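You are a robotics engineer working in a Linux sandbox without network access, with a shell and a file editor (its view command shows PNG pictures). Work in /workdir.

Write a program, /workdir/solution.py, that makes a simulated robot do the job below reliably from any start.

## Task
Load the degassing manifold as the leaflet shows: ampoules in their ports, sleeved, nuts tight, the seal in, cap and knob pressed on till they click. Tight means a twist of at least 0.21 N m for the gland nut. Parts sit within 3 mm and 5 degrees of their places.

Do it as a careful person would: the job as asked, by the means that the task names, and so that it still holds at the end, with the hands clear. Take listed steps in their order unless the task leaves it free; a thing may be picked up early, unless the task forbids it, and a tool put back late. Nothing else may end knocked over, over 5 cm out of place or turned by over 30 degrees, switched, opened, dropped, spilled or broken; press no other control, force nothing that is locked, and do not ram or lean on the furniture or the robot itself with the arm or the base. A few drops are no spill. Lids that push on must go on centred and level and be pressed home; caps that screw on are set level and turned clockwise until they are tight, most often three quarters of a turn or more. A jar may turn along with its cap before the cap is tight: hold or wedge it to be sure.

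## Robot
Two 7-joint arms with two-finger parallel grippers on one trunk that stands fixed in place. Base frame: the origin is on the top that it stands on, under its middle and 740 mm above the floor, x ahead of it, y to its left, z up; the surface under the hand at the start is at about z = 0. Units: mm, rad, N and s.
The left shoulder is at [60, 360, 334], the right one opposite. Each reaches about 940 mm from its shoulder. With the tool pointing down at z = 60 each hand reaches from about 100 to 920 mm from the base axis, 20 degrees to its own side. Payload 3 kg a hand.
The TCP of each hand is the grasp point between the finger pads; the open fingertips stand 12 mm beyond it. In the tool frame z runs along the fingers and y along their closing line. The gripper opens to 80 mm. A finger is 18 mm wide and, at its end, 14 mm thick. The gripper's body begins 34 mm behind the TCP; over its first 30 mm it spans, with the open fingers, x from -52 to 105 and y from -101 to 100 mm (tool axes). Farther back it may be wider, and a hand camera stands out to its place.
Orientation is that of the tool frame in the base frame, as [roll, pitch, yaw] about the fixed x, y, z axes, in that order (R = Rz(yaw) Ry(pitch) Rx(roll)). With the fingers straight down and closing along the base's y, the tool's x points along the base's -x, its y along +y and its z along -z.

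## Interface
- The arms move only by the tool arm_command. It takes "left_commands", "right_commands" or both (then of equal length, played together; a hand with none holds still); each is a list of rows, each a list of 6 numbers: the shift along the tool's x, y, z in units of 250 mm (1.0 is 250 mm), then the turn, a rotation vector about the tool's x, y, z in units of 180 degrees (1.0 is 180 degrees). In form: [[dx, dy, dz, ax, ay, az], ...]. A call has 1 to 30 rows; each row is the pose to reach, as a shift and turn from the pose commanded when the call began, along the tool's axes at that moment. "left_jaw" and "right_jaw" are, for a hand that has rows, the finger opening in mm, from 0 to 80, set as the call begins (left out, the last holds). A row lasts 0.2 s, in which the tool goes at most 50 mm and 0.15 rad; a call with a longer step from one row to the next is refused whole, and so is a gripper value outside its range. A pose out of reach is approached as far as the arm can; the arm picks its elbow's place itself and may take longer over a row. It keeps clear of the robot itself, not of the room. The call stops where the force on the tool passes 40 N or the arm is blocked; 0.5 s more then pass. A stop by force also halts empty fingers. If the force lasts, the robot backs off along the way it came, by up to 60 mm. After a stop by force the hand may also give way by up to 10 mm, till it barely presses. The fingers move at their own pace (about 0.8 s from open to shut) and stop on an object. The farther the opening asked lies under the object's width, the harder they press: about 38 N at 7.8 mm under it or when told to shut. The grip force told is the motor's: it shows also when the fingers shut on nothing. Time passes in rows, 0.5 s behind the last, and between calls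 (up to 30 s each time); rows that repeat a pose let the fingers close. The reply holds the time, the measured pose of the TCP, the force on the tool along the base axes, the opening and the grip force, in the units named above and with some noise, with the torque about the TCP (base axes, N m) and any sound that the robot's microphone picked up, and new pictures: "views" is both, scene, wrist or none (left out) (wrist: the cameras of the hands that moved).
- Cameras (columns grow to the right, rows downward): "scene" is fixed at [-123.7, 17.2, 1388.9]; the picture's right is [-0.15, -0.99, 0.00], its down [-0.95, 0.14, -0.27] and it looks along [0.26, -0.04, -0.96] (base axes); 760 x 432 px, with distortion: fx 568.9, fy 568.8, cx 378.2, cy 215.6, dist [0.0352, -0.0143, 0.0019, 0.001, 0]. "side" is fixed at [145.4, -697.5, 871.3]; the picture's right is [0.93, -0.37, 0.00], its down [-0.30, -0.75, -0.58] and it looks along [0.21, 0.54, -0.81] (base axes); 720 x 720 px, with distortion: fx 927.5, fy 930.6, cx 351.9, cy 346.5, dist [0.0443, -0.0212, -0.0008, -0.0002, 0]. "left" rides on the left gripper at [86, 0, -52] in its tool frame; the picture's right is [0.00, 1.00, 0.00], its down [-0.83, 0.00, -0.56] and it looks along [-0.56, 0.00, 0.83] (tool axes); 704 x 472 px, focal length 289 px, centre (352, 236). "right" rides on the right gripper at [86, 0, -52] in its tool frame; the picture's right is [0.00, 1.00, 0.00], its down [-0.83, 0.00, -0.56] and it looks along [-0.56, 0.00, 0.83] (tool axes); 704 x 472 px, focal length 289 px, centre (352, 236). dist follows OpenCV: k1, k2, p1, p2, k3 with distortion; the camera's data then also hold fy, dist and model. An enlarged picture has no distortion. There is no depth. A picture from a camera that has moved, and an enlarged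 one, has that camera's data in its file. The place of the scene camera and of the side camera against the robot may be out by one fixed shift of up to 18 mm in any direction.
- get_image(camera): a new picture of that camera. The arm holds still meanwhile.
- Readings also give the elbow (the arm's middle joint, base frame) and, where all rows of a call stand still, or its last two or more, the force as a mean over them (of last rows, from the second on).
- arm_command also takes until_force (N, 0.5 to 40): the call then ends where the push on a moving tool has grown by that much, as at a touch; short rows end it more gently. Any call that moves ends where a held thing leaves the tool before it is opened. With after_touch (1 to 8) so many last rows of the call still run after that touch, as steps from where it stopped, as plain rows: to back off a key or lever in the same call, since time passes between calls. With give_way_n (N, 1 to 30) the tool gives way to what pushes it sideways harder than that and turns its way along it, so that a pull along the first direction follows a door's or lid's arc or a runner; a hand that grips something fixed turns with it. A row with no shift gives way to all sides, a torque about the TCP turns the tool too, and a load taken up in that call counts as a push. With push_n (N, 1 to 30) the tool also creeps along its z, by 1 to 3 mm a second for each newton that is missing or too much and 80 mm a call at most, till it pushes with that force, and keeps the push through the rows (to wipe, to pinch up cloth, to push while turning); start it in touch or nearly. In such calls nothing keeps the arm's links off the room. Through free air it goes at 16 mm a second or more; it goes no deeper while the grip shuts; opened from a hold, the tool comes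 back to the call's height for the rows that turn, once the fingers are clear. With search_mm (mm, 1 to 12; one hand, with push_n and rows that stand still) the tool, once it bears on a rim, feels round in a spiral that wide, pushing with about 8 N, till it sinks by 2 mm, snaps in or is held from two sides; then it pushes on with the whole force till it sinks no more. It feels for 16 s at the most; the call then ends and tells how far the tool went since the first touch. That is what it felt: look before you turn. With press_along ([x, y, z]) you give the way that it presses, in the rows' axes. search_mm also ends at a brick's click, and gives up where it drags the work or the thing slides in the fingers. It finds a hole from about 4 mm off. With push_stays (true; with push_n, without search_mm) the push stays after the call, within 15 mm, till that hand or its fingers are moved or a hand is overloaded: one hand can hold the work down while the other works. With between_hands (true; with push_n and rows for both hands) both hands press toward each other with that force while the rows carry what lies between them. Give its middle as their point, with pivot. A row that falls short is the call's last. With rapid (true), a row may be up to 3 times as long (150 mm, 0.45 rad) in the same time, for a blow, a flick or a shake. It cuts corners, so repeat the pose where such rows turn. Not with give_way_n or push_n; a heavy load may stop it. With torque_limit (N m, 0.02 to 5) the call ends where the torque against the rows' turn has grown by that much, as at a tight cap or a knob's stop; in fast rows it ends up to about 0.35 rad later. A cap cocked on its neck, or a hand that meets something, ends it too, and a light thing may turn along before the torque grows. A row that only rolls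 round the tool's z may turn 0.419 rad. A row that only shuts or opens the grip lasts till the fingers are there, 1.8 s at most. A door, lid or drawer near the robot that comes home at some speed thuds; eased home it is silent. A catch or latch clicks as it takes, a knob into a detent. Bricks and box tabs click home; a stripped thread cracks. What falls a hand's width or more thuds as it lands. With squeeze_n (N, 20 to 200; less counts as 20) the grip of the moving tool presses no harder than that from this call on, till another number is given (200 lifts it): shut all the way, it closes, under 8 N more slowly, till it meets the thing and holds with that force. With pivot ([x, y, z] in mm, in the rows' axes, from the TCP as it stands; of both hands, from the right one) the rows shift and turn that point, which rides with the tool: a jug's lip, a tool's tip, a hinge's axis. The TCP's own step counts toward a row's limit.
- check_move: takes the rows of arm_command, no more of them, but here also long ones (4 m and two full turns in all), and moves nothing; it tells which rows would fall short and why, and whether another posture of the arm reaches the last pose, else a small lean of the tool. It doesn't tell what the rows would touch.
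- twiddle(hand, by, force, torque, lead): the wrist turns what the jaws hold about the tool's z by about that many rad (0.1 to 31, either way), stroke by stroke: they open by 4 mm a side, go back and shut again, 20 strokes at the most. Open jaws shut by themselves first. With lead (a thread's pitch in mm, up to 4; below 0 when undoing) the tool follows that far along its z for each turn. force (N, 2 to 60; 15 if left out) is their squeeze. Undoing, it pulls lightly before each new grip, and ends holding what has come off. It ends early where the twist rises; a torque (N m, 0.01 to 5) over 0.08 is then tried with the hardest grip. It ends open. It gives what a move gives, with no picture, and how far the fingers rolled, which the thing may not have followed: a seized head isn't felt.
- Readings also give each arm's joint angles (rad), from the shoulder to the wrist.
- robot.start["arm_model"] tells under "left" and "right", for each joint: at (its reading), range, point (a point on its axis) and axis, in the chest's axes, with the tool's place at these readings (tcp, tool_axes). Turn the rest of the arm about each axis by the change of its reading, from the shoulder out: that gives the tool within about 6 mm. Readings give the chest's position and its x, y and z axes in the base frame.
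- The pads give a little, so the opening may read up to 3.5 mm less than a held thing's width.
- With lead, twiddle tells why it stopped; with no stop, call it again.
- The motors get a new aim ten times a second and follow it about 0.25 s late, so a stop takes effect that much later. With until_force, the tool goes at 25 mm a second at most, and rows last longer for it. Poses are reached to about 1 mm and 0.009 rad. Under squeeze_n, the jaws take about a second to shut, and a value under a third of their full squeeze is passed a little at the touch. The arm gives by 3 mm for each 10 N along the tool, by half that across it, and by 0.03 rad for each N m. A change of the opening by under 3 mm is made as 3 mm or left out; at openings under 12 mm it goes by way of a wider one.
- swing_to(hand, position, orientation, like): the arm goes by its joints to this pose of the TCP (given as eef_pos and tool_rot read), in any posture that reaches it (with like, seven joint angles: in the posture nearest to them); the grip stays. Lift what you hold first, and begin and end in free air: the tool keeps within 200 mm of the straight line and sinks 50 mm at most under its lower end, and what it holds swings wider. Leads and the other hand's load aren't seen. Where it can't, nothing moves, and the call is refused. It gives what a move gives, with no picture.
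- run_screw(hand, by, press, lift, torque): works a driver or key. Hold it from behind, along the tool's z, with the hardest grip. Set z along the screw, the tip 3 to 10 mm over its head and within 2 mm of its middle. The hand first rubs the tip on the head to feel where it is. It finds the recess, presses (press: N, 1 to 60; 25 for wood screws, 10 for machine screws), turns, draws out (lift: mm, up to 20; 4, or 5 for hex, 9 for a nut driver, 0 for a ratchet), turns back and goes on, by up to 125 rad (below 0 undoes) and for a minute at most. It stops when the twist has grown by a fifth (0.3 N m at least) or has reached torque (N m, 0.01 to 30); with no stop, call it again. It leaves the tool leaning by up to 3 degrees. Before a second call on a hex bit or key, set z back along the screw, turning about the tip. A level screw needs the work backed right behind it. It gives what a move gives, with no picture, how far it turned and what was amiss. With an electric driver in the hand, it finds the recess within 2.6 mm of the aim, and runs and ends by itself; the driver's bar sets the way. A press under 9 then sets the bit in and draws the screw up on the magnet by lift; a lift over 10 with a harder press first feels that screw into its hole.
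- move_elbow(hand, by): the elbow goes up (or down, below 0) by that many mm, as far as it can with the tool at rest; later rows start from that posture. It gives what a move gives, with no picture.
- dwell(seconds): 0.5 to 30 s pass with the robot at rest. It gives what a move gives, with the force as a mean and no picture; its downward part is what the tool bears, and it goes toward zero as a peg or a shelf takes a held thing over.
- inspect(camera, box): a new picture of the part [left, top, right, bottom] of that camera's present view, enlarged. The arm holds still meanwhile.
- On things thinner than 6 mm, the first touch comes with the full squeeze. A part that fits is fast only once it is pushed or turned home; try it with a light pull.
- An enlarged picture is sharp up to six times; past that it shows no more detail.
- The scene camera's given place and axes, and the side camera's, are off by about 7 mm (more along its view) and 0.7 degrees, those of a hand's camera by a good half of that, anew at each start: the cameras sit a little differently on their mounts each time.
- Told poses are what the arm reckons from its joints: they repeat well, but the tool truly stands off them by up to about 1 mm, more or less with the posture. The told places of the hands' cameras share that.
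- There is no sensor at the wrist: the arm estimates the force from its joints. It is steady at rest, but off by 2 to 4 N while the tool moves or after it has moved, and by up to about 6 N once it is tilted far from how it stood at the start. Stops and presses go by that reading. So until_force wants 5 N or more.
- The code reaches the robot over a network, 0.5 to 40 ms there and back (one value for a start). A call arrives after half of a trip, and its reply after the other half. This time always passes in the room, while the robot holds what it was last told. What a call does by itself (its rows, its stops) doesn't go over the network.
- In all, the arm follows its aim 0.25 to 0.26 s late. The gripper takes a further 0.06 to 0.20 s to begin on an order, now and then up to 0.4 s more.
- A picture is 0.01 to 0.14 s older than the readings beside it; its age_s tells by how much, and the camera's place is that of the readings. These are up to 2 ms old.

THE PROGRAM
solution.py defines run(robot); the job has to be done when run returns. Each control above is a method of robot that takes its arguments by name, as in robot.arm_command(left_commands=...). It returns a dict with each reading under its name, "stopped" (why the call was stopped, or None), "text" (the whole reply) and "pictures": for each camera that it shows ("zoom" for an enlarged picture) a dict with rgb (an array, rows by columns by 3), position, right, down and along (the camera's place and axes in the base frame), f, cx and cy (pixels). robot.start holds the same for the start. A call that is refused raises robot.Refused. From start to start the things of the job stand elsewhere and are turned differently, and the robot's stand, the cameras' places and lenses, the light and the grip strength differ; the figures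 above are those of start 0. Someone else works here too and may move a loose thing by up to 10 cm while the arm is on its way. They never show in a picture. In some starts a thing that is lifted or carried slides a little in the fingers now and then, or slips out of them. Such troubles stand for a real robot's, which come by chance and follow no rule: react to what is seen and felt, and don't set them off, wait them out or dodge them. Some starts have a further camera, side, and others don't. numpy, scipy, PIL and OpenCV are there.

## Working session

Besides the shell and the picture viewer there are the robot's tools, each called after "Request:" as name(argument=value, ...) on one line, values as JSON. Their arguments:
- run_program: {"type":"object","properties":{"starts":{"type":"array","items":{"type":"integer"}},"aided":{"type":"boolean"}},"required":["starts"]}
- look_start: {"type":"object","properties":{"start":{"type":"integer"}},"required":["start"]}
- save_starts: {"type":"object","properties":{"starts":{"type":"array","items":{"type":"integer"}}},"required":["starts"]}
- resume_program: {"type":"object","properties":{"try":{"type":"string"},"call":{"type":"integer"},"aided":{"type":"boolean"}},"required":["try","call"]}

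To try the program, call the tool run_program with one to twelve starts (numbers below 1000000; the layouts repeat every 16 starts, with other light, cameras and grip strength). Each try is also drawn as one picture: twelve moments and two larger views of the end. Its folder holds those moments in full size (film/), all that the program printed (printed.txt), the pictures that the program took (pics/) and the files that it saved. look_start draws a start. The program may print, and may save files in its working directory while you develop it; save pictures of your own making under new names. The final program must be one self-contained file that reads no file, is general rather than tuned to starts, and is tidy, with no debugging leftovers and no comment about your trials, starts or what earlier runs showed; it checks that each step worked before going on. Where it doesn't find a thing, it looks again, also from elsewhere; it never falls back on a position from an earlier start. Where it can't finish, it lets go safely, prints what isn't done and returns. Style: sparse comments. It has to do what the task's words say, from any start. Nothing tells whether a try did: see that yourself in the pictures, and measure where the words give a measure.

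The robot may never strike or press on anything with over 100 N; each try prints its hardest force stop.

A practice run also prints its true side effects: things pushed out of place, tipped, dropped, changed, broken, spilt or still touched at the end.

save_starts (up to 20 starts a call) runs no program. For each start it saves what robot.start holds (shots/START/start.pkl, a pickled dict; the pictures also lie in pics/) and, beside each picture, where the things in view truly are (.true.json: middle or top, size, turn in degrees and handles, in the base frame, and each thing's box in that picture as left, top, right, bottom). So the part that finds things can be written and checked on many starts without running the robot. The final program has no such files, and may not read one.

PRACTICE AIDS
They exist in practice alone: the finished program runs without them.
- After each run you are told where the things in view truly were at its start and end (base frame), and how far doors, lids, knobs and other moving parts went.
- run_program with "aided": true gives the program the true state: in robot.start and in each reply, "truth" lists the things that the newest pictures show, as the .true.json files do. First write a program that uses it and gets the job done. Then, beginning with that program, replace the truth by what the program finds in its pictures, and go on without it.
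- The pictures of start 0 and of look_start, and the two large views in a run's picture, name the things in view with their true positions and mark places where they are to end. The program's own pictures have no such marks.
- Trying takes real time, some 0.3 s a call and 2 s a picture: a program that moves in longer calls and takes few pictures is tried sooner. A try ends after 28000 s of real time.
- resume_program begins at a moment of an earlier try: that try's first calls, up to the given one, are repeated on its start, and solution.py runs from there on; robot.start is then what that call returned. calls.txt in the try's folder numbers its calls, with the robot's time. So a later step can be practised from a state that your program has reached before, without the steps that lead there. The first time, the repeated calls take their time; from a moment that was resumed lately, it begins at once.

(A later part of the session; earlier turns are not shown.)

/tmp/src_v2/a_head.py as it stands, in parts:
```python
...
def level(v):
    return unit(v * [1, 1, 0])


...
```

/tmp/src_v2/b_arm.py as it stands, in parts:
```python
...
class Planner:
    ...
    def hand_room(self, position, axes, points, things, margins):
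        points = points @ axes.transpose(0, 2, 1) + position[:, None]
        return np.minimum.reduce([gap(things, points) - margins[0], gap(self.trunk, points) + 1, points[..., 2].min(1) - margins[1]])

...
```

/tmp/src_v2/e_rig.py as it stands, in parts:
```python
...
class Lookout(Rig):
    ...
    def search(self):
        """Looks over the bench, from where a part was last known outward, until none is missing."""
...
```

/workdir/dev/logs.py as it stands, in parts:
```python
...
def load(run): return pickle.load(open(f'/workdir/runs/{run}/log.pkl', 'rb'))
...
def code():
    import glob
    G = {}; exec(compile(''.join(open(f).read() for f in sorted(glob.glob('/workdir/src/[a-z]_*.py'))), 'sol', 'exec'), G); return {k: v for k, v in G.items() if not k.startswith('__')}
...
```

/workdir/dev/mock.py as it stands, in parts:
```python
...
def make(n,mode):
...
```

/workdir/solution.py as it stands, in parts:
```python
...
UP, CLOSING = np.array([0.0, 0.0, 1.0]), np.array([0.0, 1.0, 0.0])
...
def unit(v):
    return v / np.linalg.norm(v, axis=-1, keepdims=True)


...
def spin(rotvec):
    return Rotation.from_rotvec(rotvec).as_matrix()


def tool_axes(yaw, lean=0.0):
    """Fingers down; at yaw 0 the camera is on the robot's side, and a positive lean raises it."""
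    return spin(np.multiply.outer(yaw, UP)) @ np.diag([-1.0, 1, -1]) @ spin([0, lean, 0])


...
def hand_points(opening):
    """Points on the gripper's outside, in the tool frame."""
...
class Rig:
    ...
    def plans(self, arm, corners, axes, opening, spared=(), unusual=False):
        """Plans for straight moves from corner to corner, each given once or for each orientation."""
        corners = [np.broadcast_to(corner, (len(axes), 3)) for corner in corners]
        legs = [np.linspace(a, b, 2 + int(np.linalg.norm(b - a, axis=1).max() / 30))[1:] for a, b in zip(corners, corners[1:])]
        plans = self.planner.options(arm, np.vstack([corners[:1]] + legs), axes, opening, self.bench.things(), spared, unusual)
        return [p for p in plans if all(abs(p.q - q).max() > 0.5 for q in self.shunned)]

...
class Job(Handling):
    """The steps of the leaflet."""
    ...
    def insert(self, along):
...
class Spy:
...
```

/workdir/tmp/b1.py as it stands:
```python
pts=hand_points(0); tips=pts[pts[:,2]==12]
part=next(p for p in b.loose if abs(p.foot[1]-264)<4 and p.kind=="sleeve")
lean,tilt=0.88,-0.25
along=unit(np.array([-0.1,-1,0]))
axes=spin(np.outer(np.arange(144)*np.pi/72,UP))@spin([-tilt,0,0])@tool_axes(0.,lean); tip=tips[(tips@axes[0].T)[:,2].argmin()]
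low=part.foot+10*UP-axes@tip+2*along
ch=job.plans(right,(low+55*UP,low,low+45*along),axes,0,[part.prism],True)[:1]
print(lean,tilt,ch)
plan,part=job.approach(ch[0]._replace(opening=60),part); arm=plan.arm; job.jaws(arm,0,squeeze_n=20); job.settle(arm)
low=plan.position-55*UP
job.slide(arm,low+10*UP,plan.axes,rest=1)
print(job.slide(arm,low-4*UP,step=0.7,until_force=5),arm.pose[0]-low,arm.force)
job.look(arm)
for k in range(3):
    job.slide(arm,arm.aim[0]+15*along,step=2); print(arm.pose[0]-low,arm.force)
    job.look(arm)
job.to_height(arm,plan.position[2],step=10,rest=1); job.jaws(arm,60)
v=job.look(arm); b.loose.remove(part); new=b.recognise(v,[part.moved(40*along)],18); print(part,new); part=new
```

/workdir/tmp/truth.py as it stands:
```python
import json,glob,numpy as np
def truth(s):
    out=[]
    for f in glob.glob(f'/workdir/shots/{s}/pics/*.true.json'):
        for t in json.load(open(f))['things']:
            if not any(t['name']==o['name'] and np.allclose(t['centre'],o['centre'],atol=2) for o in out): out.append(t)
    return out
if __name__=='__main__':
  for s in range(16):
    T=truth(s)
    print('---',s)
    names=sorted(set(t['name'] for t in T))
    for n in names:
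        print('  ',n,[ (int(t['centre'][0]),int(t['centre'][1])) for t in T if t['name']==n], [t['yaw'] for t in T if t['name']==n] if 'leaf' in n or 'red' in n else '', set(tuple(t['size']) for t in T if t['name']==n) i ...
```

```bash
cd /workdir && cp /tmp/solution_log_v2.py solution.py && cat > tmp/dr4.py <<'EOF'
import sys,os,time; sys.path.insert(0,'/workdir/dev'); os.chdir('/tmp')
from mock import *
G,m,w=make(10,'n'); g=types.SimpleNamespace(**G); UP=g.UP
job=g.Job(g.Spy(m)); b=job.bench; b.manifold,b.rack,b.leaflet=w.manifold,w.rack,w.leaflet
part=next(p for p in w.loose if abs(p.foot[1]-264)<2 and p.kind=='sleeve'); 
pts=g.hand_points(0); tips=pts[pts[:,2]==12]
for drop in ((97,),(97,127)):
  b.loose=[p for p in w.loose if all(abs(p.foot[0]-x)>1.2 for x in drop)]
  for lean,tilt in ((0.88,-0.25),(0.85,-0.2),(0.92,-0.22),(0.8,-0.25)):
    for d,L in (((-0.1,-1),0),((-0.1,-1),25),((-0.1,-1),45),((-0.4,-1),45),((0.3,-1),25)):
        along=g.unit(np.r_[d,0.])
        axes=g.spin(np.outer(np.arange(144)*np.pi/72,UP))@g.spin([-tilt,0,0])@g.tool_axes(0.,lean); tip=tips[(tips@axes[0].T)[:,2].argmin()]
        low=part.foot+10*UP-axes@tip+2*along
        print(len(b.loose),lean,tilt,d,L,[job.plans(a,(low+55*UP,low,low+(L+.1)*along),axes,0,[part.prism],True)[:1] for a in job.arms])
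EOF
python3 tmp/dr4.py | cut -c1-200
```

```text
14 0.88 -0.25 (-0.1, -1) 0 [[<left cost 4.0 at [139. 264.  83.] z [-0.25  0.75 -0.62] y [0.84 0.48 0.25] open 0>], [<right cost 3.0 at [139. 264.  83.] z [-0.25  0.75 -0.62] y [0.84 0.48 0.25] open 0>
14 0.88 -0.25 (-0.1, -1) 25 [[<left cost 3.9 at [139. 264.  83.] z [-0.28  0.73 -0.62] y [0.82 0.52 0.25] open 0>], [<right cost 2.9 at [139. 264.  83.] z [-0.28  0.73 -0.62] y [0.82 0.52 0.25] open 0
14 0.88 -0.25 (-0.1, -1) 45 [[], []]
14 0.88 -0.25 (-0.4, -1) 45 [[<left cost 3.8 at [139. 265.  83.] z [-0.28  0.73 -0.62] y [0.82 0.52 0.25] open 0>], [<right cost 2.9 at [139. 265.  83.] z [-0.28  0.73 -0.62] y [0.82 0.52 0.25] open 0
14 0.88 -0.25 (0.3, -1) 25 [[<left cost 3.9 at [140. 264.  83.] z [-0.28  0.73 -0.62] y [0.82 0.52 0.25] open 0>], [<right cost 2.9 at [140. 264.  83.] z [-0.28  0.73 -0.62] y [0.82 0.52 0.25] open 0>
14 0.85 -0.2 (-0.1, -1) 0 [[<left cost 4.5 at [140. 265.  82.] z [-0.26  0.72 -0.65] y [0.85 0.49 0.2 ] open 0>], [<right cost 3.0 at [140. 265.  82.] z [-0.26  0.72 -0.65] y [0.85 0.49 0.2 ] open 0>]
14 0.85 -0.2 (-0.1, -1) 25 [[<left cost 4.4 at [140. 265.  82.] z [-0.26  0.72 -0.65] y [0.85 0.49 0.2 ] open 0>], [<right cost 2.9 at [140. 265.  82.] z [-0.26  0.72 -0.65] y [0.85 0.49 0.2 ] open 0>
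14 0.85 -0.2 (-0.1, -1) 45 [[], []]
14 0.85 -0.2 (-0.4, -1) 45 [[], []]
14 0.85 -0.2 (0.3, -1) 25 [[<left cost 4.5 at [140. 265.  82.] z [-0.26  0.72 -0.65] y [0.85 0.49 0.2 ] open 0>], [<right cost 3.1 at [140. 265.  82.] z [-0.26  0.72 -0.65] y [0.85 0.49 0.2 ] open 0>]
14 0.92 -0.22 (-0.1, -1) 0 [[<left cost 3.7 at [140. 262.  82.] z [-0.18  0.79 -0.59] y [0.9  0.37 0.22] open 0>], [<right cost 3.0 at [140. 263.  82.] z [-0.25  0.77 -0.59] y [0.87 0.45 0.22] open 0>
14 0.92 -0.22 (-0.1, -1) 25 [[<left cost 3.7 at [140. 264.  82.] z [-0.28  0.76 -0.59] y [0.85 0.49 0.22] open 0>], [<right cost 2.9 at [140. 264.  82.] z [-0.28  0.76 -0.59] y [0.85 0.49 0.22] open 0
14 0.92 -0.22 (-0.1, -1) 45 [[], []]
14 0.92 -0.22 (-0.4, -1) 45 [[], []]
14 0.92 -0.22 (0.3, -1) 25 [[<left cost 4.5 at [140. 258.  82.] z [ 0.17  0.79 -0.59] y [ 0.97 -0.04  0.22] open 0>], []]
14 0.8 -0.25 (-0.1, -1) 0 [[<left cost 4.8 at [138. 266.  83.] z [-0.3   0.67 -0.68] y [0.77 0.59 0.25] open 0>], [<right cost 3.0 at [138. 266.  83.] z [-0.3   0.67 -0.68] y [0.77 0.59 0.25] open 0>]
14 0.8 -0.25 (-0.1, -1) 25 [[<left cost 4.8 at [138. 266.  83.] z [-0.3   0.67 -0.68] y [0.77 0.59 0.25] open 0>], [<right cost 3.0 at [138. 267.  83.] z [-0.33  0.66 -0.68] y [0.74 0.62 0.25] open 0>
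14 0.8 -0.25 (-0.1, -1) 45 [[<left cost 4.6 at [138. 266.  83.] z [-0.3   0.67 -0.68] y [0.77 0.59 0.25] open 0>], [<right cost 3.0 at [138. 267.  83.] z [-0.33  0.66 -0.68] y [0.74 0.62 0.25] open 0>
14 0.8 -0.25 (-0.4, -1) 45 [[<left cost 4.7 at [138. 266.  83.] z [-0.3   0.67 -0.68] y [0.77 0.59 0.25] open 0>], [<right cost 3.1 at [137. 267.  83.] z [-0.33  0.66 -0.68] y [0.74 0.62 0.25] open 0>
14 0.8 -0.25 (0.3, -1) 25 [[<left cost 4.8 at [139. 266.  83.] z [-0.3   0.67 -0.68] y [0.77 0.59 0.25] open 0>], [<right cost 3.1 at [139. 267.  83.] z [-0.33  0.66 -0.68] y [0.74 0.62 0.25] open 0>]
13 0.88 -0.25 (-0.1, -1) 0 [[<left cost 4.0 at [139. 264.  83.] z [-0.25  0.75 -0.62] y [0.84 0.48 0.25] open 0>], [<right cost 3.0 at [139. 264.  83.] z [-0.25  0.75 -0.62] y [0.84 0.48 0.25] open 0>
13 0.88 -0.25 (-0.1, -1) 25 [[<left cost 3.9 at [139. 264.  83.] z [-0.28  0.73 -0.62] y [0.82 0.52 0.25] open 0>], [<right cost 2.9 at [139. 264.  83.] z [-0.28  0.73 -0.62] y [0.82 0.52 0.25] open 0
13 0.88 -0.25 (-0.1, -1) 45 [[<left cost 4.4 at [138. 267.  83.] z [-0.43  0.66 -0.62] y [0.69 0.69 0.25] open 0>], [<right cost 3.4 at [138. 267.  83.] z [-0.43  0.66 -0.62] y [0.69 0.69 0.25] open 0
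13 0.88 -0.25 (-0.4, -1) 45 [[<left cost 3.8 at [139. 265.  83.] z [-0.28  0.73 -0.62] y [0.82 0.52 0.25] open 0>], [<right cost 2.9 at [139. 265.  83.] z [-0.28  0.73 -0.62] y [0.82 0.52 0.25] open 0
13 0.88 -0.25 (0.3, -1) 25 [[<left cost 3.9 at [140. 264.  83.] z [-0.28  0.73 -0.62] y [0.82 0.52 0.25] open 0>], [<right cost 2.9 at [140. 264.  83.] z [-0.28  0.73 -0.62] y [0.82 0.52 0.25] open 0>
13 0.85 -0.2 (-0.1, -1) 0 [[<left cost 4.5 at [140. 265.  82.] z [-0.26  0.72 -0.65] y [0.85 0.49 0.2 ] open 0>], [<right cost 3.0 at [140. 265.  82.] z [-0.26  0.72 -0.65] y [0.85 0.49 0.2 ] open 0>]
13 0.85 -0.2 (-0.1, -1) 25 [[<left cost 4.4 at [140. 265.  82.] z [-0.26  0.72 -0.65] y [0.85 0.49 0.2 ] open 0>], [<right cost 2.9 at [140. 265.  82.] z [-0.26  0.72 -0.65] y [0.85 0.49 0.2 ] open 0>
13 0.85 -0.2 (-0.1, -1) 45 [[], []]
13 0.85 -0.2 (-0.4, -1) 45 [[], [<right cost 5.3 at [139. 259.  82.] z [ 0.16  0.74 -0.65] y [ 0.98 -0.04  0.2 ] open 0>]]
13 0.85 -0.2 (0.3, -1) 25 [[<left cost 4.5 at [140. 265.  82.] z [-0.26  0.72 -0.65] y [0.85 0.49 0.2 ] open 0>], [<right cost 3.1 at [140. 265.  82.] z [-0.26  0.72 -0.65] y [0.85 0.49 0.2 ] open 0>]
13 0.92 -0.22 (-0.1, -1) 0 [[<left cost 3.7 at [140. 262.  82.] z [-0.18  0.79 -0.59] y [0.9  0.37 0.22] open 0>], [<right cost 3.0 at [140. 263.  82.] z [-0.25  0.77 -0.59] y [0.87 0.45 0.22] open 0>
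13 0.92 -0.22 (-0.1, -1) 25 [[<left cost 3.7 at [140. 264.  82.] z [-0.28  0.76 -0.59] y [0.85 0.49 0.22] open 0>], [<right cost 2.9 at [140. 264.  82.] z [-0.28  0.76 -0.59] y [0.85 0.49 0.22] open 0
13 0.92 -0.22 (-0.1, -1) 45 [[], []]
13 0.92 -0.22 (-0.4, -1) 45 [[<left cost 4.4 at [139. 258.  82.] z [ 0.17  0.79 -0.59] y [ 0.97 -0.04  0.22] open 0>], [<right cost 5.6 at [138. 257.  82.] z [ 0.23  0.77 -0.59] y [ 0.97 -0.13  0.22] 
13 0.92 -0.22 (0.3, -1) 25 [[<left cost 4.5 at [140. 258.  82.] z [ 0.17  0.79 -0.59] y [ 0.97 -0.04  0.22] open 0>], []]
13 0.8 -0.25 (-0.1, -1) 0 [[<left cost 4.8 at [138. 266.  83.] z [-0.3   0.67 -0.68] y [0.77 0.59 0.25] open 0>], [<right cost 3.0 at [138. 266.  83.] z [-0.3   0.67 -0.68] y [0.77 0.59 0.25] open 0>]
13 0.8 -0.25 (-0.1, -1) 25 [[<left cost 4.8 at [138. 266.  83.] z [-0.3   0.67 -0.68] y [0.77 0.59 0.25] open 0>], [<right cost 3.0 at [138. 267.  83.] z [-0.33  0.66 -0.68] y [0.74 0.62 0.25] open 0>
13 0.8 -0.25 (-0.1, -1) 45 [[<left cost 4.6 at [138. 266.  83.] z [-0.3   0.67 -0.68] y [0.77 0.59 0.25] open 0>], [<right cost 3.0 at [138. 267.  83.] z [-0.33  0.66 -0.68] y [0.74 0.62 0.25] open 0>
13 0.8 -0.25 (-0.4, -1) 45 [[<left cost 4.7 at [138. 266.  83.] z [-0.3   0.67 -0.68] y [0.77 0.59 0.25] open 0>], [<right cost 3.1 at [137. 267.  83.] z [-0.33  0.66 -0.68] y [0.74 0.62 0.25] open 0>
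13 0.8 -0.25 (0.3, -1) 25 [[<left cost 4.8 at [139. 266.  83.] z [-0.3   0.67 -0.68] y [0.77 0.59 0.25] open 0>], [<right cost 3.1 at [139. 267.  83.] z [-0.33  0.66 -0.68] y [0.74 0.62 0.25] open 0>]
```

```bash
cd /workdir && sed -i 's/\[-0.1,-1,0\]/[0.05,-1,0]/; s/low+45\*along/low+28*along/; s/for k in range(3)/for k in range(2)/; s/part.moved(40\*along)/part.moved(22*along)/' tmp/b1.py && python3 dev/resume.py 024_start42 144 tmp/b1.py
```

```text
(no output)
```

Request:
resume_program(try="024_start42", call=144)

```text
start 42: the program ran to its end; ended at 217 s after 8 calls; force stops 0; side effects: none; picture: runs/031_start42/film.png
truly, at the start (base frame, mm): green banded ampoule middle [356.0, 179.0, 32.0], turned -90.0 degrees; seal sleeve middle [97.0, 222.0, 6.0], turned 103.0 degrees; red banded ampoule middle [356.0, 263.0, 32.0], turned -90.0 degrees; seal sleeve middle [357.0, 529.0, 6.0], turned 45.0 degrees; yellow banded ampoule middle [356.0, 137.0, 32.0], turned -90.0 degrees; seal sleeve middle [410.0, 415.0, 6.0], turned -24.0 degrees; blue banded ampoule middle [356.0, 221.0, 32.0], turned -90.0 degrees; seal sleeve middle [129.0, 264.0, 6.0], turned -39.0 degrees; port seal middle [153.0, 465.0, 6.0], turned -37.0 degrees; gland nut middle [33.0, -153.0, 12.0], turned -130.0 degrees; gland nut middle [346.0, -84.0, 12.0], turned -67.0 degrees; gland nut middle [186.0, -193.0, 12.0], turned -111.0 degrees; gland nut middle [233.0, -100.0, 12.0], turned 61.0 degrees; port cap middle [419.0, 561.0, 10.0], turned -22.0 degrees; vent knob middle [127.0, 139.0, 9.0], turned -38.0 degrees; manifold leaflet middle [517.0, 115.0, 133.0], turned -94.0 degrees
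truly, at the end (base frame, mm): green banded ampoule middle [356.0, 179.0, 32.0], turned -90.0 degrees; seal sleeve middle [337.0, 21.0, 6.0], turned 13.0 degrees; red banded ampoule middle [356.0, 263.0, 32.0], turned -90.0 degrees; seal sleeve middle [357.0, 529.0, 6.0], turned 45.0 degrees; yellow banded ampoule middle [356.0, 137.0, 32.0], turned -90.0 degrees; seal sleeve middle [410.0, 415.0, 6.0], turned -24.0 degrees; blue banded ampoule middle [356.0, 221.0, 32.0], turned -90.0 degrees; seal sleeve middle [129.0, 264.0, 6.0], turned -39.0 degrees; port seal middle [135.0, -120.0, 6.0], turned -112.0 degrees; gland nut middle [456.0, 640.0, 12.0], turned 34.0 degrees; gland nut middle [346.0, -84.0, 12.0], turned -67.0 degrees; gland nut middle [186.0, -193.0, 12.0], turned -111.0 degrees; port cap middle [419.0, 561.0, 10.0], turned -22.0 degrees; vent knob middle [127.0, 139.0, 9.0], turned -38.0 degrees; degassing manifold block middle [236.0, 200.0, 33.0], turned -90.0 degrees; manifold leaflet middle [517.0, 115.0, 133.0], turned -94.0 degrees
0.88 -0.25 [<right cost 3.1 at [141. 266.  83.] z [-0.25  0.75 -0.62] y [0.84 0.48 0.25] open 0>]
Traceback (most recent call last):
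  File "solution.py", line 1604, in run
    try: body(job,robot)
         ~~~~^^^^^^^^^^^
  File "solution.py", line 1619, in body
    job.slide(arm,low+10*UP,plan.axes,rest=1)
    ~~~~~~~~~^^^^^^^^^^^^^^^^^^^^^^^^^^^^^^^^
  File "solution.py", line 955, in slide
    return self.play(arm, np.outer(share, np.r_[shift / 250, turn / np.pi]), (position, axes), **options)
           ~~~~~~~~~^^^^^^^^^^^^^^^^^^^^^^^^^^^^^^^^^^^^^^^^^^^^^^^^^^^^^^^^^^^^^^^^^^^^^^^^^^^^^^^^^^^^^
  File "solution.py", line 946, in play
    raise Mishap(f"the {arm.side} arm was held up")
<run_path>.Mishap: the right arm was held up
```

```bash
cd /workdir && cut -c1-250 runs/031_start42/out.txt; cat tmp/rad.py | head -40; grep -l "check_move" runs/0*/solution.py | head -20 | tr '\n' ' '
```

```text
1 207.3   swing True left [370. 330. 550.] [ 0.1  -0.72  0.    2.16  0.    1.7   0.1 ]
2 208.9   swing True right [ 411. -112.  483.] [ 0.41 -0.46 -0.02  2.22  0.55  1.39  0.08]
3 211.8   swing True right [141. 266.  83.] [ 1.42  0.56 -0.    2.04  2.24  0.47  0.22]
5 212.8 approach <white sleeve [130.6 265.9   0. ] [0. 0. 1.]> <white sleeve [128.4 263.5   0. ] [0. 0. 1.]> <right cost 3.1 at [139. 263.  83.] z [-0.25  0.75 -0.62] y [0.84 0.48 0.25] open 60>
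8 217.3 arm_command ['right hand out of reach, approached as far as the arm can: row 2 (row ']
from truth import truth
import numpy as np
rows=[]
for s in range(16):
    for t in truth(s):
        if t['name'] in('seal sleeve','port seal','gland nut','port cap','vent knob'):
            p=np.array(t['centre'][:2]); dl=np.linalg.norm(p-[60,360]); dr=np.linalg.norm(p-[60,-360])
            rows.append((min(dl,dr),max(dl,dr),s,t['name'],p))
rows.sort(key=lambda r:r[0])
for r in rows:
    if r[0]<320: print(f'{r[0]:.0f}/{r[1]:.0f} s{r[2]} {r[3].split()[-1]} {r[4].astype(int)}',end=' | ')
runs/006_start4/solution.py runs/012_start8/solution.py runs/013_start8/solution.py runs/014_start8/solution.py 
```

```bash
cd /workdir && cat > tmp/b2.py <<'EOF'
import re
arm=right; pts=hand_points(0); tips=pts[pts[:,2]==12]; base=np.array([60,360,0.]); out=level(np.array([129,264,0.])-base); R=[]
p0,A0=arm.pose
def row(p,A): return np.r_[(p-p0)@A0/250,Rotation.from_matrix(A0.T@A).as_rotvec()/np.pi].tolist()
first=True
for lean in (0.7,0.8,0.88,0.95):
  for tilt in (-0.25,0,0.25):
    for yaw in (270,290,305,320,335):
        A=spin(np.radians(yaw)*UP)@spin([-tilt,0,0])@tool_axes(0.,lean); tip=tips[(tips@A.T)[:,2].argmin()]
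        rs=150-1.7*np.arange(29); P=[base+r*out+10*UP-A@tip for r in rs]
        t=robot.r.check_move(right_commands=[row(P[0]+60*UP,A)]+[row(p,A) for p in P])['text']
        if first: print(t[:700]); first=False
        m=re.search(r'row (\d+)',t); k=int(m.group(1))-2 if m else 29
        model=job.planner.hand_room(np.array(P),A[None],pts,[],(0,-99)); km=np.argmax(np.r_[model,-1]<0)
        R.append((lean,tilt,yaw,k,km,P[min(max(k-1,0),28)],A,t))
        print(lean,tilt,yaw,round(150-1.7*(k-1)),round(150-1.7*(km-1)),end=' | ')
    print()
pickle.dump(R,open('R.pkl','wb'))
EOF
python3 dev/resume.py 031_start42 4 tmp/b2.py; tail -9 runs/031_start42/calls.txt
```

```text
144 204.1 s arm_command
145 207.3 s swing_to
146 208.9 s swing_to
147 211.8 s swing_to
148 212.8 s arm_command
149 212.8 s get_image
150 215.7 s arm_command
151 216.4 s arm_command
152 217.3 s arm_commandTraceback (most recent call last):
  File "/workdir/dev/resume.py", line 8, in <module>
    f={s:next(x['pic']['f'] for x in L if x['side']==s and x['by']=='calibrate') for s in last})
         ~~~~^^^^^^^^^^^^^^^^^^^^^^^^^^^^^^^^^^^^^^^^^^^^^^^^^^^^^^^^^^^^^^^^^^^
StopIteration
```

```bash
cd /workdir && python3 dev/resume.py 024_start42 144 tmp/b2.py
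```

```text
(no output)
```

Request:
resume_program(try="031_start42", call=151)

```text
start 42: the program ran to its end; ended at 217 s after 60 calls; force stops 0; side effects: none; picture: runs/032_start42/film.png
truly, at the start (base frame, mm): green banded ampoule middle [356.0, 179.0, 32.0], turned -90.0 degrees; seal sleeve middle [97.0, 222.0, 6.0], turned 103.0 degrees; red banded ampoule middle [356.0, 263.0, 32.0], turned -90.0 degrees; seal sleeve middle [357.0, 529.0, 6.0], turned 45.0 degrees; yellow banded ampoule middle [356.0, 137.0, 32.0], turned -90.0 degrees; seal sleeve middle [410.0, 415.0, 6.0], turned -24.0 degrees; blue banded ampoule middle [356.0, 221.0, 32.0], turned -90.0 degrees; seal sleeve middle [129.0, 264.0, 6.0], turned -39.0 degrees; port seal middle [153.0, 465.0, 6.0], turned -37.0 degrees; gland nut middle [33.0, -153.0, 12.0], turned -130.0 degrees; gland nut middle [346.0, -84.0, 12.0], turned -67.0 degrees; gland nut middle [186.0, -193.0, 12.0], turned -111.0 degrees; gland nut middle [233.0, -100.0, 12.0], turned 61.0 degrees; port cap middle [419.0, 561.0, 10.0], turned -22.0 degrees; vent knob middle [127.0, 139.0, 9.0], turned -38.0 degrees; manifold leaflet middle [517.0, 115.0, 133.0], turned -94.0 degrees
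truly, at the end (base frame, mm): green banded ampoule middle [356.0, 179.0, 32.0], turned -90.0 degrees; seal sleeve middle [337.0, 21.0, 6.0], turned 13.0 degrees; red banded ampoule middle [356.0, 263.0, 32.0], turned -90.0 degrees; seal sleeve middle [357.0, 529.0, 6.0], turned 45.0 degrees; yellow banded ampoule middle [356.0, 137.0, 32.0], turned -90.0 degrees; seal sleeve middle [410.0, 415.0, 6.0], turned -24.0 degrees; blue banded ampoule middle [356.0, 221.0, 32.0], turned -90.0 degrees; seal sleeve middle [129.0, 264.0, 6.0], turned -39.0 degrees; port seal middle [135.0, -120.0, 6.0], turned -112.0 degrees; gland nut middle [456.0, 640.0, 12.0], turned 34.0 degrees; gland nut middle [346.0, -84.0, 12.0], turned -67.0 degrees; gland nut middle [186.0, -193.0, 12.0], turned -111.0 degrees; port cap middle [419.0, 561.0, 10.0], turned -22.0 degrees; vent knob middle [127.0, 139.0, 9.0], turned -38.0 degrees; degassing manifold block middle [236.0, 200.0, 33.0], turned -90.0 degrees; manifold leaflet middle [517.0, 115.0, 133.0], turned -94.0 degrees
right hand would fall short: row 2, 3, 4, 5, 6, 7, 8, 9, 10, 11, 12, 13, 14, 15, 16, 17, 18, 19, 20, 21, 22, 23, 24, 25, 26, 27, 28, 29, 30 (row 2: the arm would meet the robot's body; short by 31.0 mm and 0.0 rad; no clear posture reaches the last pose from here)
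0.7 -0.25 270 152 152 | 0.7 -0.25 290 148 152 | 0.7 -0.25 305 143 145 | 0.7 -0.25 320 140 133 | 0.7 -0.25 335 133 130 | 
0.7 0 270 131 128 | 0.7 0 290 140 135 | 0.7 0 305 143 136 | 0.7 0 320 147 140 | 0.7 0 335 152 145 | 
0.7 0.25 270 130 131 | 0.7 0.25 290 140 131 | 0.7 0.25 305 143 143 | 0.7 0.25 320 147 152 | 0.7 0.25 335 152 152 | 
0.8 -0.25 270 152 136 | 0.8 -0.25 290 136 130 | 0.8 -0.25 305 131 121 | 0.8 -0.25 320 130 123 | 0.8 -0.25 335 124 128 | 
0.8 0 270 123 116 | 0.8 0 290 130 119 | 0.8 0 305 131 119 | 0.8 0 320 135 123 | 0.8 0 335 140 130 | 
0.8 0.25 270 121 130 | 0.8 0.25 290 130 123 | 0.8 0.25 305 131 121 | 0.8 0.25 320 135 130 | 0.8 0.25 335 142 135 | 
0.88 -0.25 270 152 130 | 0.88 -0.25 290 126 119 | 0.88 -0.25 305 123 118 | 0.88 -0.25 320 119 121 | 0.88 -0.25 335 119 128 | 
0.88 0 270 116 116 | 0.88 0 290 121 118 | 0.88 0 305 123 118 | 0.88 0 320 126 123 | 0.88 0 335 131 130 | 
0.88 0.25 270 121 130 | 0.88 0.25 290 119 123 | 0.88 0.25 305 123 118 | 0.88 0.25 320 126 119 | 0.88 0.25 335 133 126 | 
0.95 -0.25 270 153 118 | 0.95 -0.25 290 118 118 | 0.95 -0.25 305 114 118 | 0.95 -0.25 320 114 121 | 0.95 -0.25 335 119 126 | 
0.95 0 270 111 116 | 0.95 0 290 113 118 | 0.95 0 305 114 118 | 0.95 0 320 118 121 | 0.95 0 335 123 128 | 
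0.95 0.25 270 121 128 | 0.95 0.25 290 114 121 | 0.95 0.25 305 114 118 | 0.95 0.25 320 118 118 | 0.95 0.25 335 124 118 |
```

```bash
cd /workdir && cp runs/032_start42/R.pkl tmp/R1.pkl; cat > tmp/b2.py <<'EOF'
import re
arm=right; base=np.array([60,360,0.]); R=[]
p0,A0=arm.pose
def row(p,A): return np.r_[(p-p0)@A0/250,Rotation.from_matrix(A0.T@A).as_rotvec()/np.pi].tolist()
def probe(direction,z,A,r0,dr):
    out=np.array([np.cos(np.radians(direction)),np.sin(np.radians(direction)),0]); P=[base+(r0-dr*k)*out+z*UP for k in range(29)]
    t=robot.r.check_move(right_commands=[row(P[0]+30*UP+20*out,A)]+[row(p,A) for p in P])['text']
    m=re.search(r'row (\d+)',t); k=int(m.group(1))-2 if m else 29
    R.append((k,P[min(max(k-1,0),28)],A,t)); return '%3.0f%s'%(r0-dr*(k-1),'' if "robot's body" in t and k>0 else '?')
for direction in (-90,-70,-54,-35):
    print('tip',direction,[probe(direction,z,tool_axes(np.radians(direction),1.35),135,2.5) for z in (15,30,60,90,120,150,180,220)])
for lean in (0.6,0.9,1.0,1.1):
    for z in (20,45,75): print(lean,z,[probe(-54,z,tool_axes(np.radians(yaw),lean),165 if lean>0.7 else 190,2.5) for yaw in (260,285,306,330,355)])
pickle.dump(R,open('R.pkl','wb'))
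EOF
python3 dev/resume.py 024_start42 144 tmp/b2.py
```

```text
(no output)
```

Request:
resume_program(try="031_start42", call=151)

```text
start 42: the program ran to its end; ended at 218 s after 92 calls; force stops 0; side effects: none; picture: runs/033_start42/film.png
truly, at the start (base frame, mm): green banded ampoule middle [356.0, 179.0, 32.0], turned -90.0 degrees; seal sleeve middle [97.0, 222.0, 6.0], turned 103.0 degrees; red banded ampoule middle [356.0, 263.0, 32.0], turned -90.0 degrees; seal sleeve middle [357.0, 529.0, 6.0], turned 45.0 degrees; yellow banded ampoule middle [356.0, 137.0, 32.0], turned -90.0 degrees; seal sleeve middle [410.0, 415.0, 6.0], turned -24.0 degrees; blue banded ampoule middle [356.0, 221.0, 32.0], turned -90.0 degrees; seal sleeve middle [129.0, 264.0, 6.0], turned -39.0 degrees; port seal middle [153.0, 465.0, 6.0], turned -37.0 degrees; gland nut middle [33.0, -153.0, 12.0], turned -130.0 degrees; gland nut middle [346.0, -84.0, 12.0], turned -67.0 degrees; gland nut middle [186.0, -193.0, 12.0], turned -111.0 degrees; gland nut middle [233.0, -100.0, 12.0], turned 61.0 degrees; port cap middle [419.0, 561.0, 10.0], turned -22.0 degrees; vent knob middle [127.0, 139.0, 9.0], turned -38.0 degrees; manifold leaflet middle [517.0, 115.0, 133.0], turned -94.0 degrees
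truly, at the end (base frame, mm): green banded ampoule middle [356.0, 179.0, 32.0], turned -90.0 degrees; seal sleeve middle [337.0, 21.0, 6.0], turned 13.0 degrees; red banded ampoule middle [356.0, 263.0, 32.0], turned -90.0 degrees; seal sleeve middle [357.0, 529.0, 6.0], turned 45.0 degrees; yellow banded ampoule middle [356.0, 137.0, 32.0], turned -90.0 degrees; seal sleeve middle [410.0, 415.0, 6.0], turned -24.0 degrees; blue banded ampoule middle [356.0, 221.0, 32.0], turned -90.0 degrees; seal sleeve middle [129.0, 264.0, 6.0], turned -39.0 degrees; port seal middle [135.0, -120.0, 6.0], turned -112.0 degrees; gland nut middle [456.0, 640.0, 12.0], turned 34.0 degrees; gland nut middle [346.0, -84.0, 12.0], turned -67.0 degrees; gland nut middle [186.0, -193.0, 12.0], turned -111.0 degrees; gland nut middle [233.0, -100.0, 12.0], turned 61.0 degrees; port cap middle [419.0, 561.0, 10.0], turned -22.0 degrees; vent knob middle [127.0, 139.0, 9.0], turned -38.0 degrees; degassing manifold block middle [236.0, 200.0, 33.0], turned -90.0 degrees
tip -90 ['140?', '140?', '140?', '140?', '140?', '140?', '140?', '140?']
tip -70 [' 78', '118', '118', '118', '118', '115', ' 80?', '100?']
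tip -54 [' 78', '118', '118', '118', '118', '115', ' 80?', ' 72?']
tip -35 [' 78', '118', '118', '118', '118', '115', ' 80?', ' 70?']
0.6 20 ['142', '155', '155', '155', '142']
0.6 45 ['142', '155', '155', '155', '142']
0.6 75 ['150?', '120?', '120?', '122?', '142']
0.9 20 ['170?', '128', '125', '128', '128']
0.9 45 ['168?', '125', '122', '128', '128']
0.9 75 ['168?', '122', '118', '122', '128']
1.0 20 ['170?', '118', '112', '118', '122']
1.0 45 ['170?', '122', '118', '122', '122']
1.0 75 ['170?', '122', '118', '122', '122']
1.1 20 ['170?', '108', '102', '108', '118']
1.1 45 ['170?', '122', '118', '122', '122']
1.1 75 ['170?', '122', '118', '122', '122']
```

```bash
cd /workdir && cp runs/033_start42/R.pkl tmp/R2.pkl; cat > tmp/ko.py <<'EOF'
import sys; sys.path.insert(0,'/workdir/dev')
from logs import *
g=types.SimpleNamespace(**code()); base=np.array([60,360,0.]); D=[]
for r in pickle.load(open('/workdir/tmp/R1.pkl','rb')):
    if 0<r[3]<29 and "robot's body" in r[7]: D.append((r[5],r[6],1.7,g.level(np.array([129,264,0.])-base)))
for k,p,A,t in pickle.load(open('/workdir/tmp/R2.pkl','rb')):
    if 0<k<29 and "robot's body" in t: D.append((p,A,2.5,g.level(p-base)))
pts=g.hand_points(0); cam=(pts[:,0]>70)
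def err(z0,z1,dx,dz,sy,show=False):
    P=pts.copy(); P[cam]=P[cam]*[1,sy,1]+[dx,0,dz]; E=[]
    for p,A,dr,out in D:
        s=np.arange(50,-50,-.5); Q=(P@A.T+p)[None]+s[:,None,None]*out; hit=((np.hypot(Q[...,0]-60,Q[...,1]-360)<106)&(Q[...,2]>z0)&(Q[...,2]<z1)).any(1)
        E.append(s[hit.argmax()]+dr/2 if hit.any() else -50)
    return np.array(E)
R=sorted((np.minimum(abs(err(*a)),8).mean(),a) for a in [(z0,z1,dx,dz,sy) for z0 in(22,25,28) for z1 in(140,146,152) for dx in(-3,0,3) for dz in(-6,-3,0) for sy in(1,1.4)])
print(R[:5]); print(np.round(err(*R[0][1])).astype(int)); print(np.round(err(24,150,0,-2,1.3)).astype(int))
EOF
python3 tmp/ko.py
```

```text
[(np.float64(2.7596638655462185), (28, 146, -3, -3, 1)), (np.float64(2.810084033613445), (28, 152, -3, -3, 1)), (np.float64(2.8445378151260505), (28, 146, 0, -6, 1)), (np.float64(2.8949579831932772), (28, 152, 0, -6, 1)), (np.float64(2.9466386554621846), (28, 140, -3, -3, 1))]
[-1  0  1  2  2  1  0  0  2  0 -1  0 -1  0  0  4  2  0  0  0  1  9 -1  0  0 -1  0 -1  2  8  2 -1 -1 -1  0  8  3 -1 -1 -1  0  0  6  7  0  0 -1 -1  1  7  7  0 -1  0  5  3  3  3  3  2  5  3  3  3  3  2
  5  3  3  3  3  2  7  0 -1  0 14  7  0 -1  0 14 14 -1 -2  0 13  1 -1 -1 13  3  4  4 13 -1  0  0 13  3  4  4 13  3  4  4 13  1  1  1 13  3  4  3  8  3  4  3  8]
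[ 3  2  5  7  7  5  2  4  7  4  2  4  3  3  3  5  7  4  3  3  5  9  3  3  3  4  3  1  4  8  6  3  1  2  4  8  4  1  2  3  2  3  6  7  5  4  3  3  5  7  7  3  2  3 24  3  3  3  3  4 24  3  3  3  3  4
 24  3  3  3  3  4  9  5  2  4 14  9  5  2  4 14 14  3  1  4 13  1 -1 -1 13  3  4  4 13  3  3  3 13  3  4  4 13  3  4  4 13  9 10 10 13  3  4  3  8  3  4  3  8]
```

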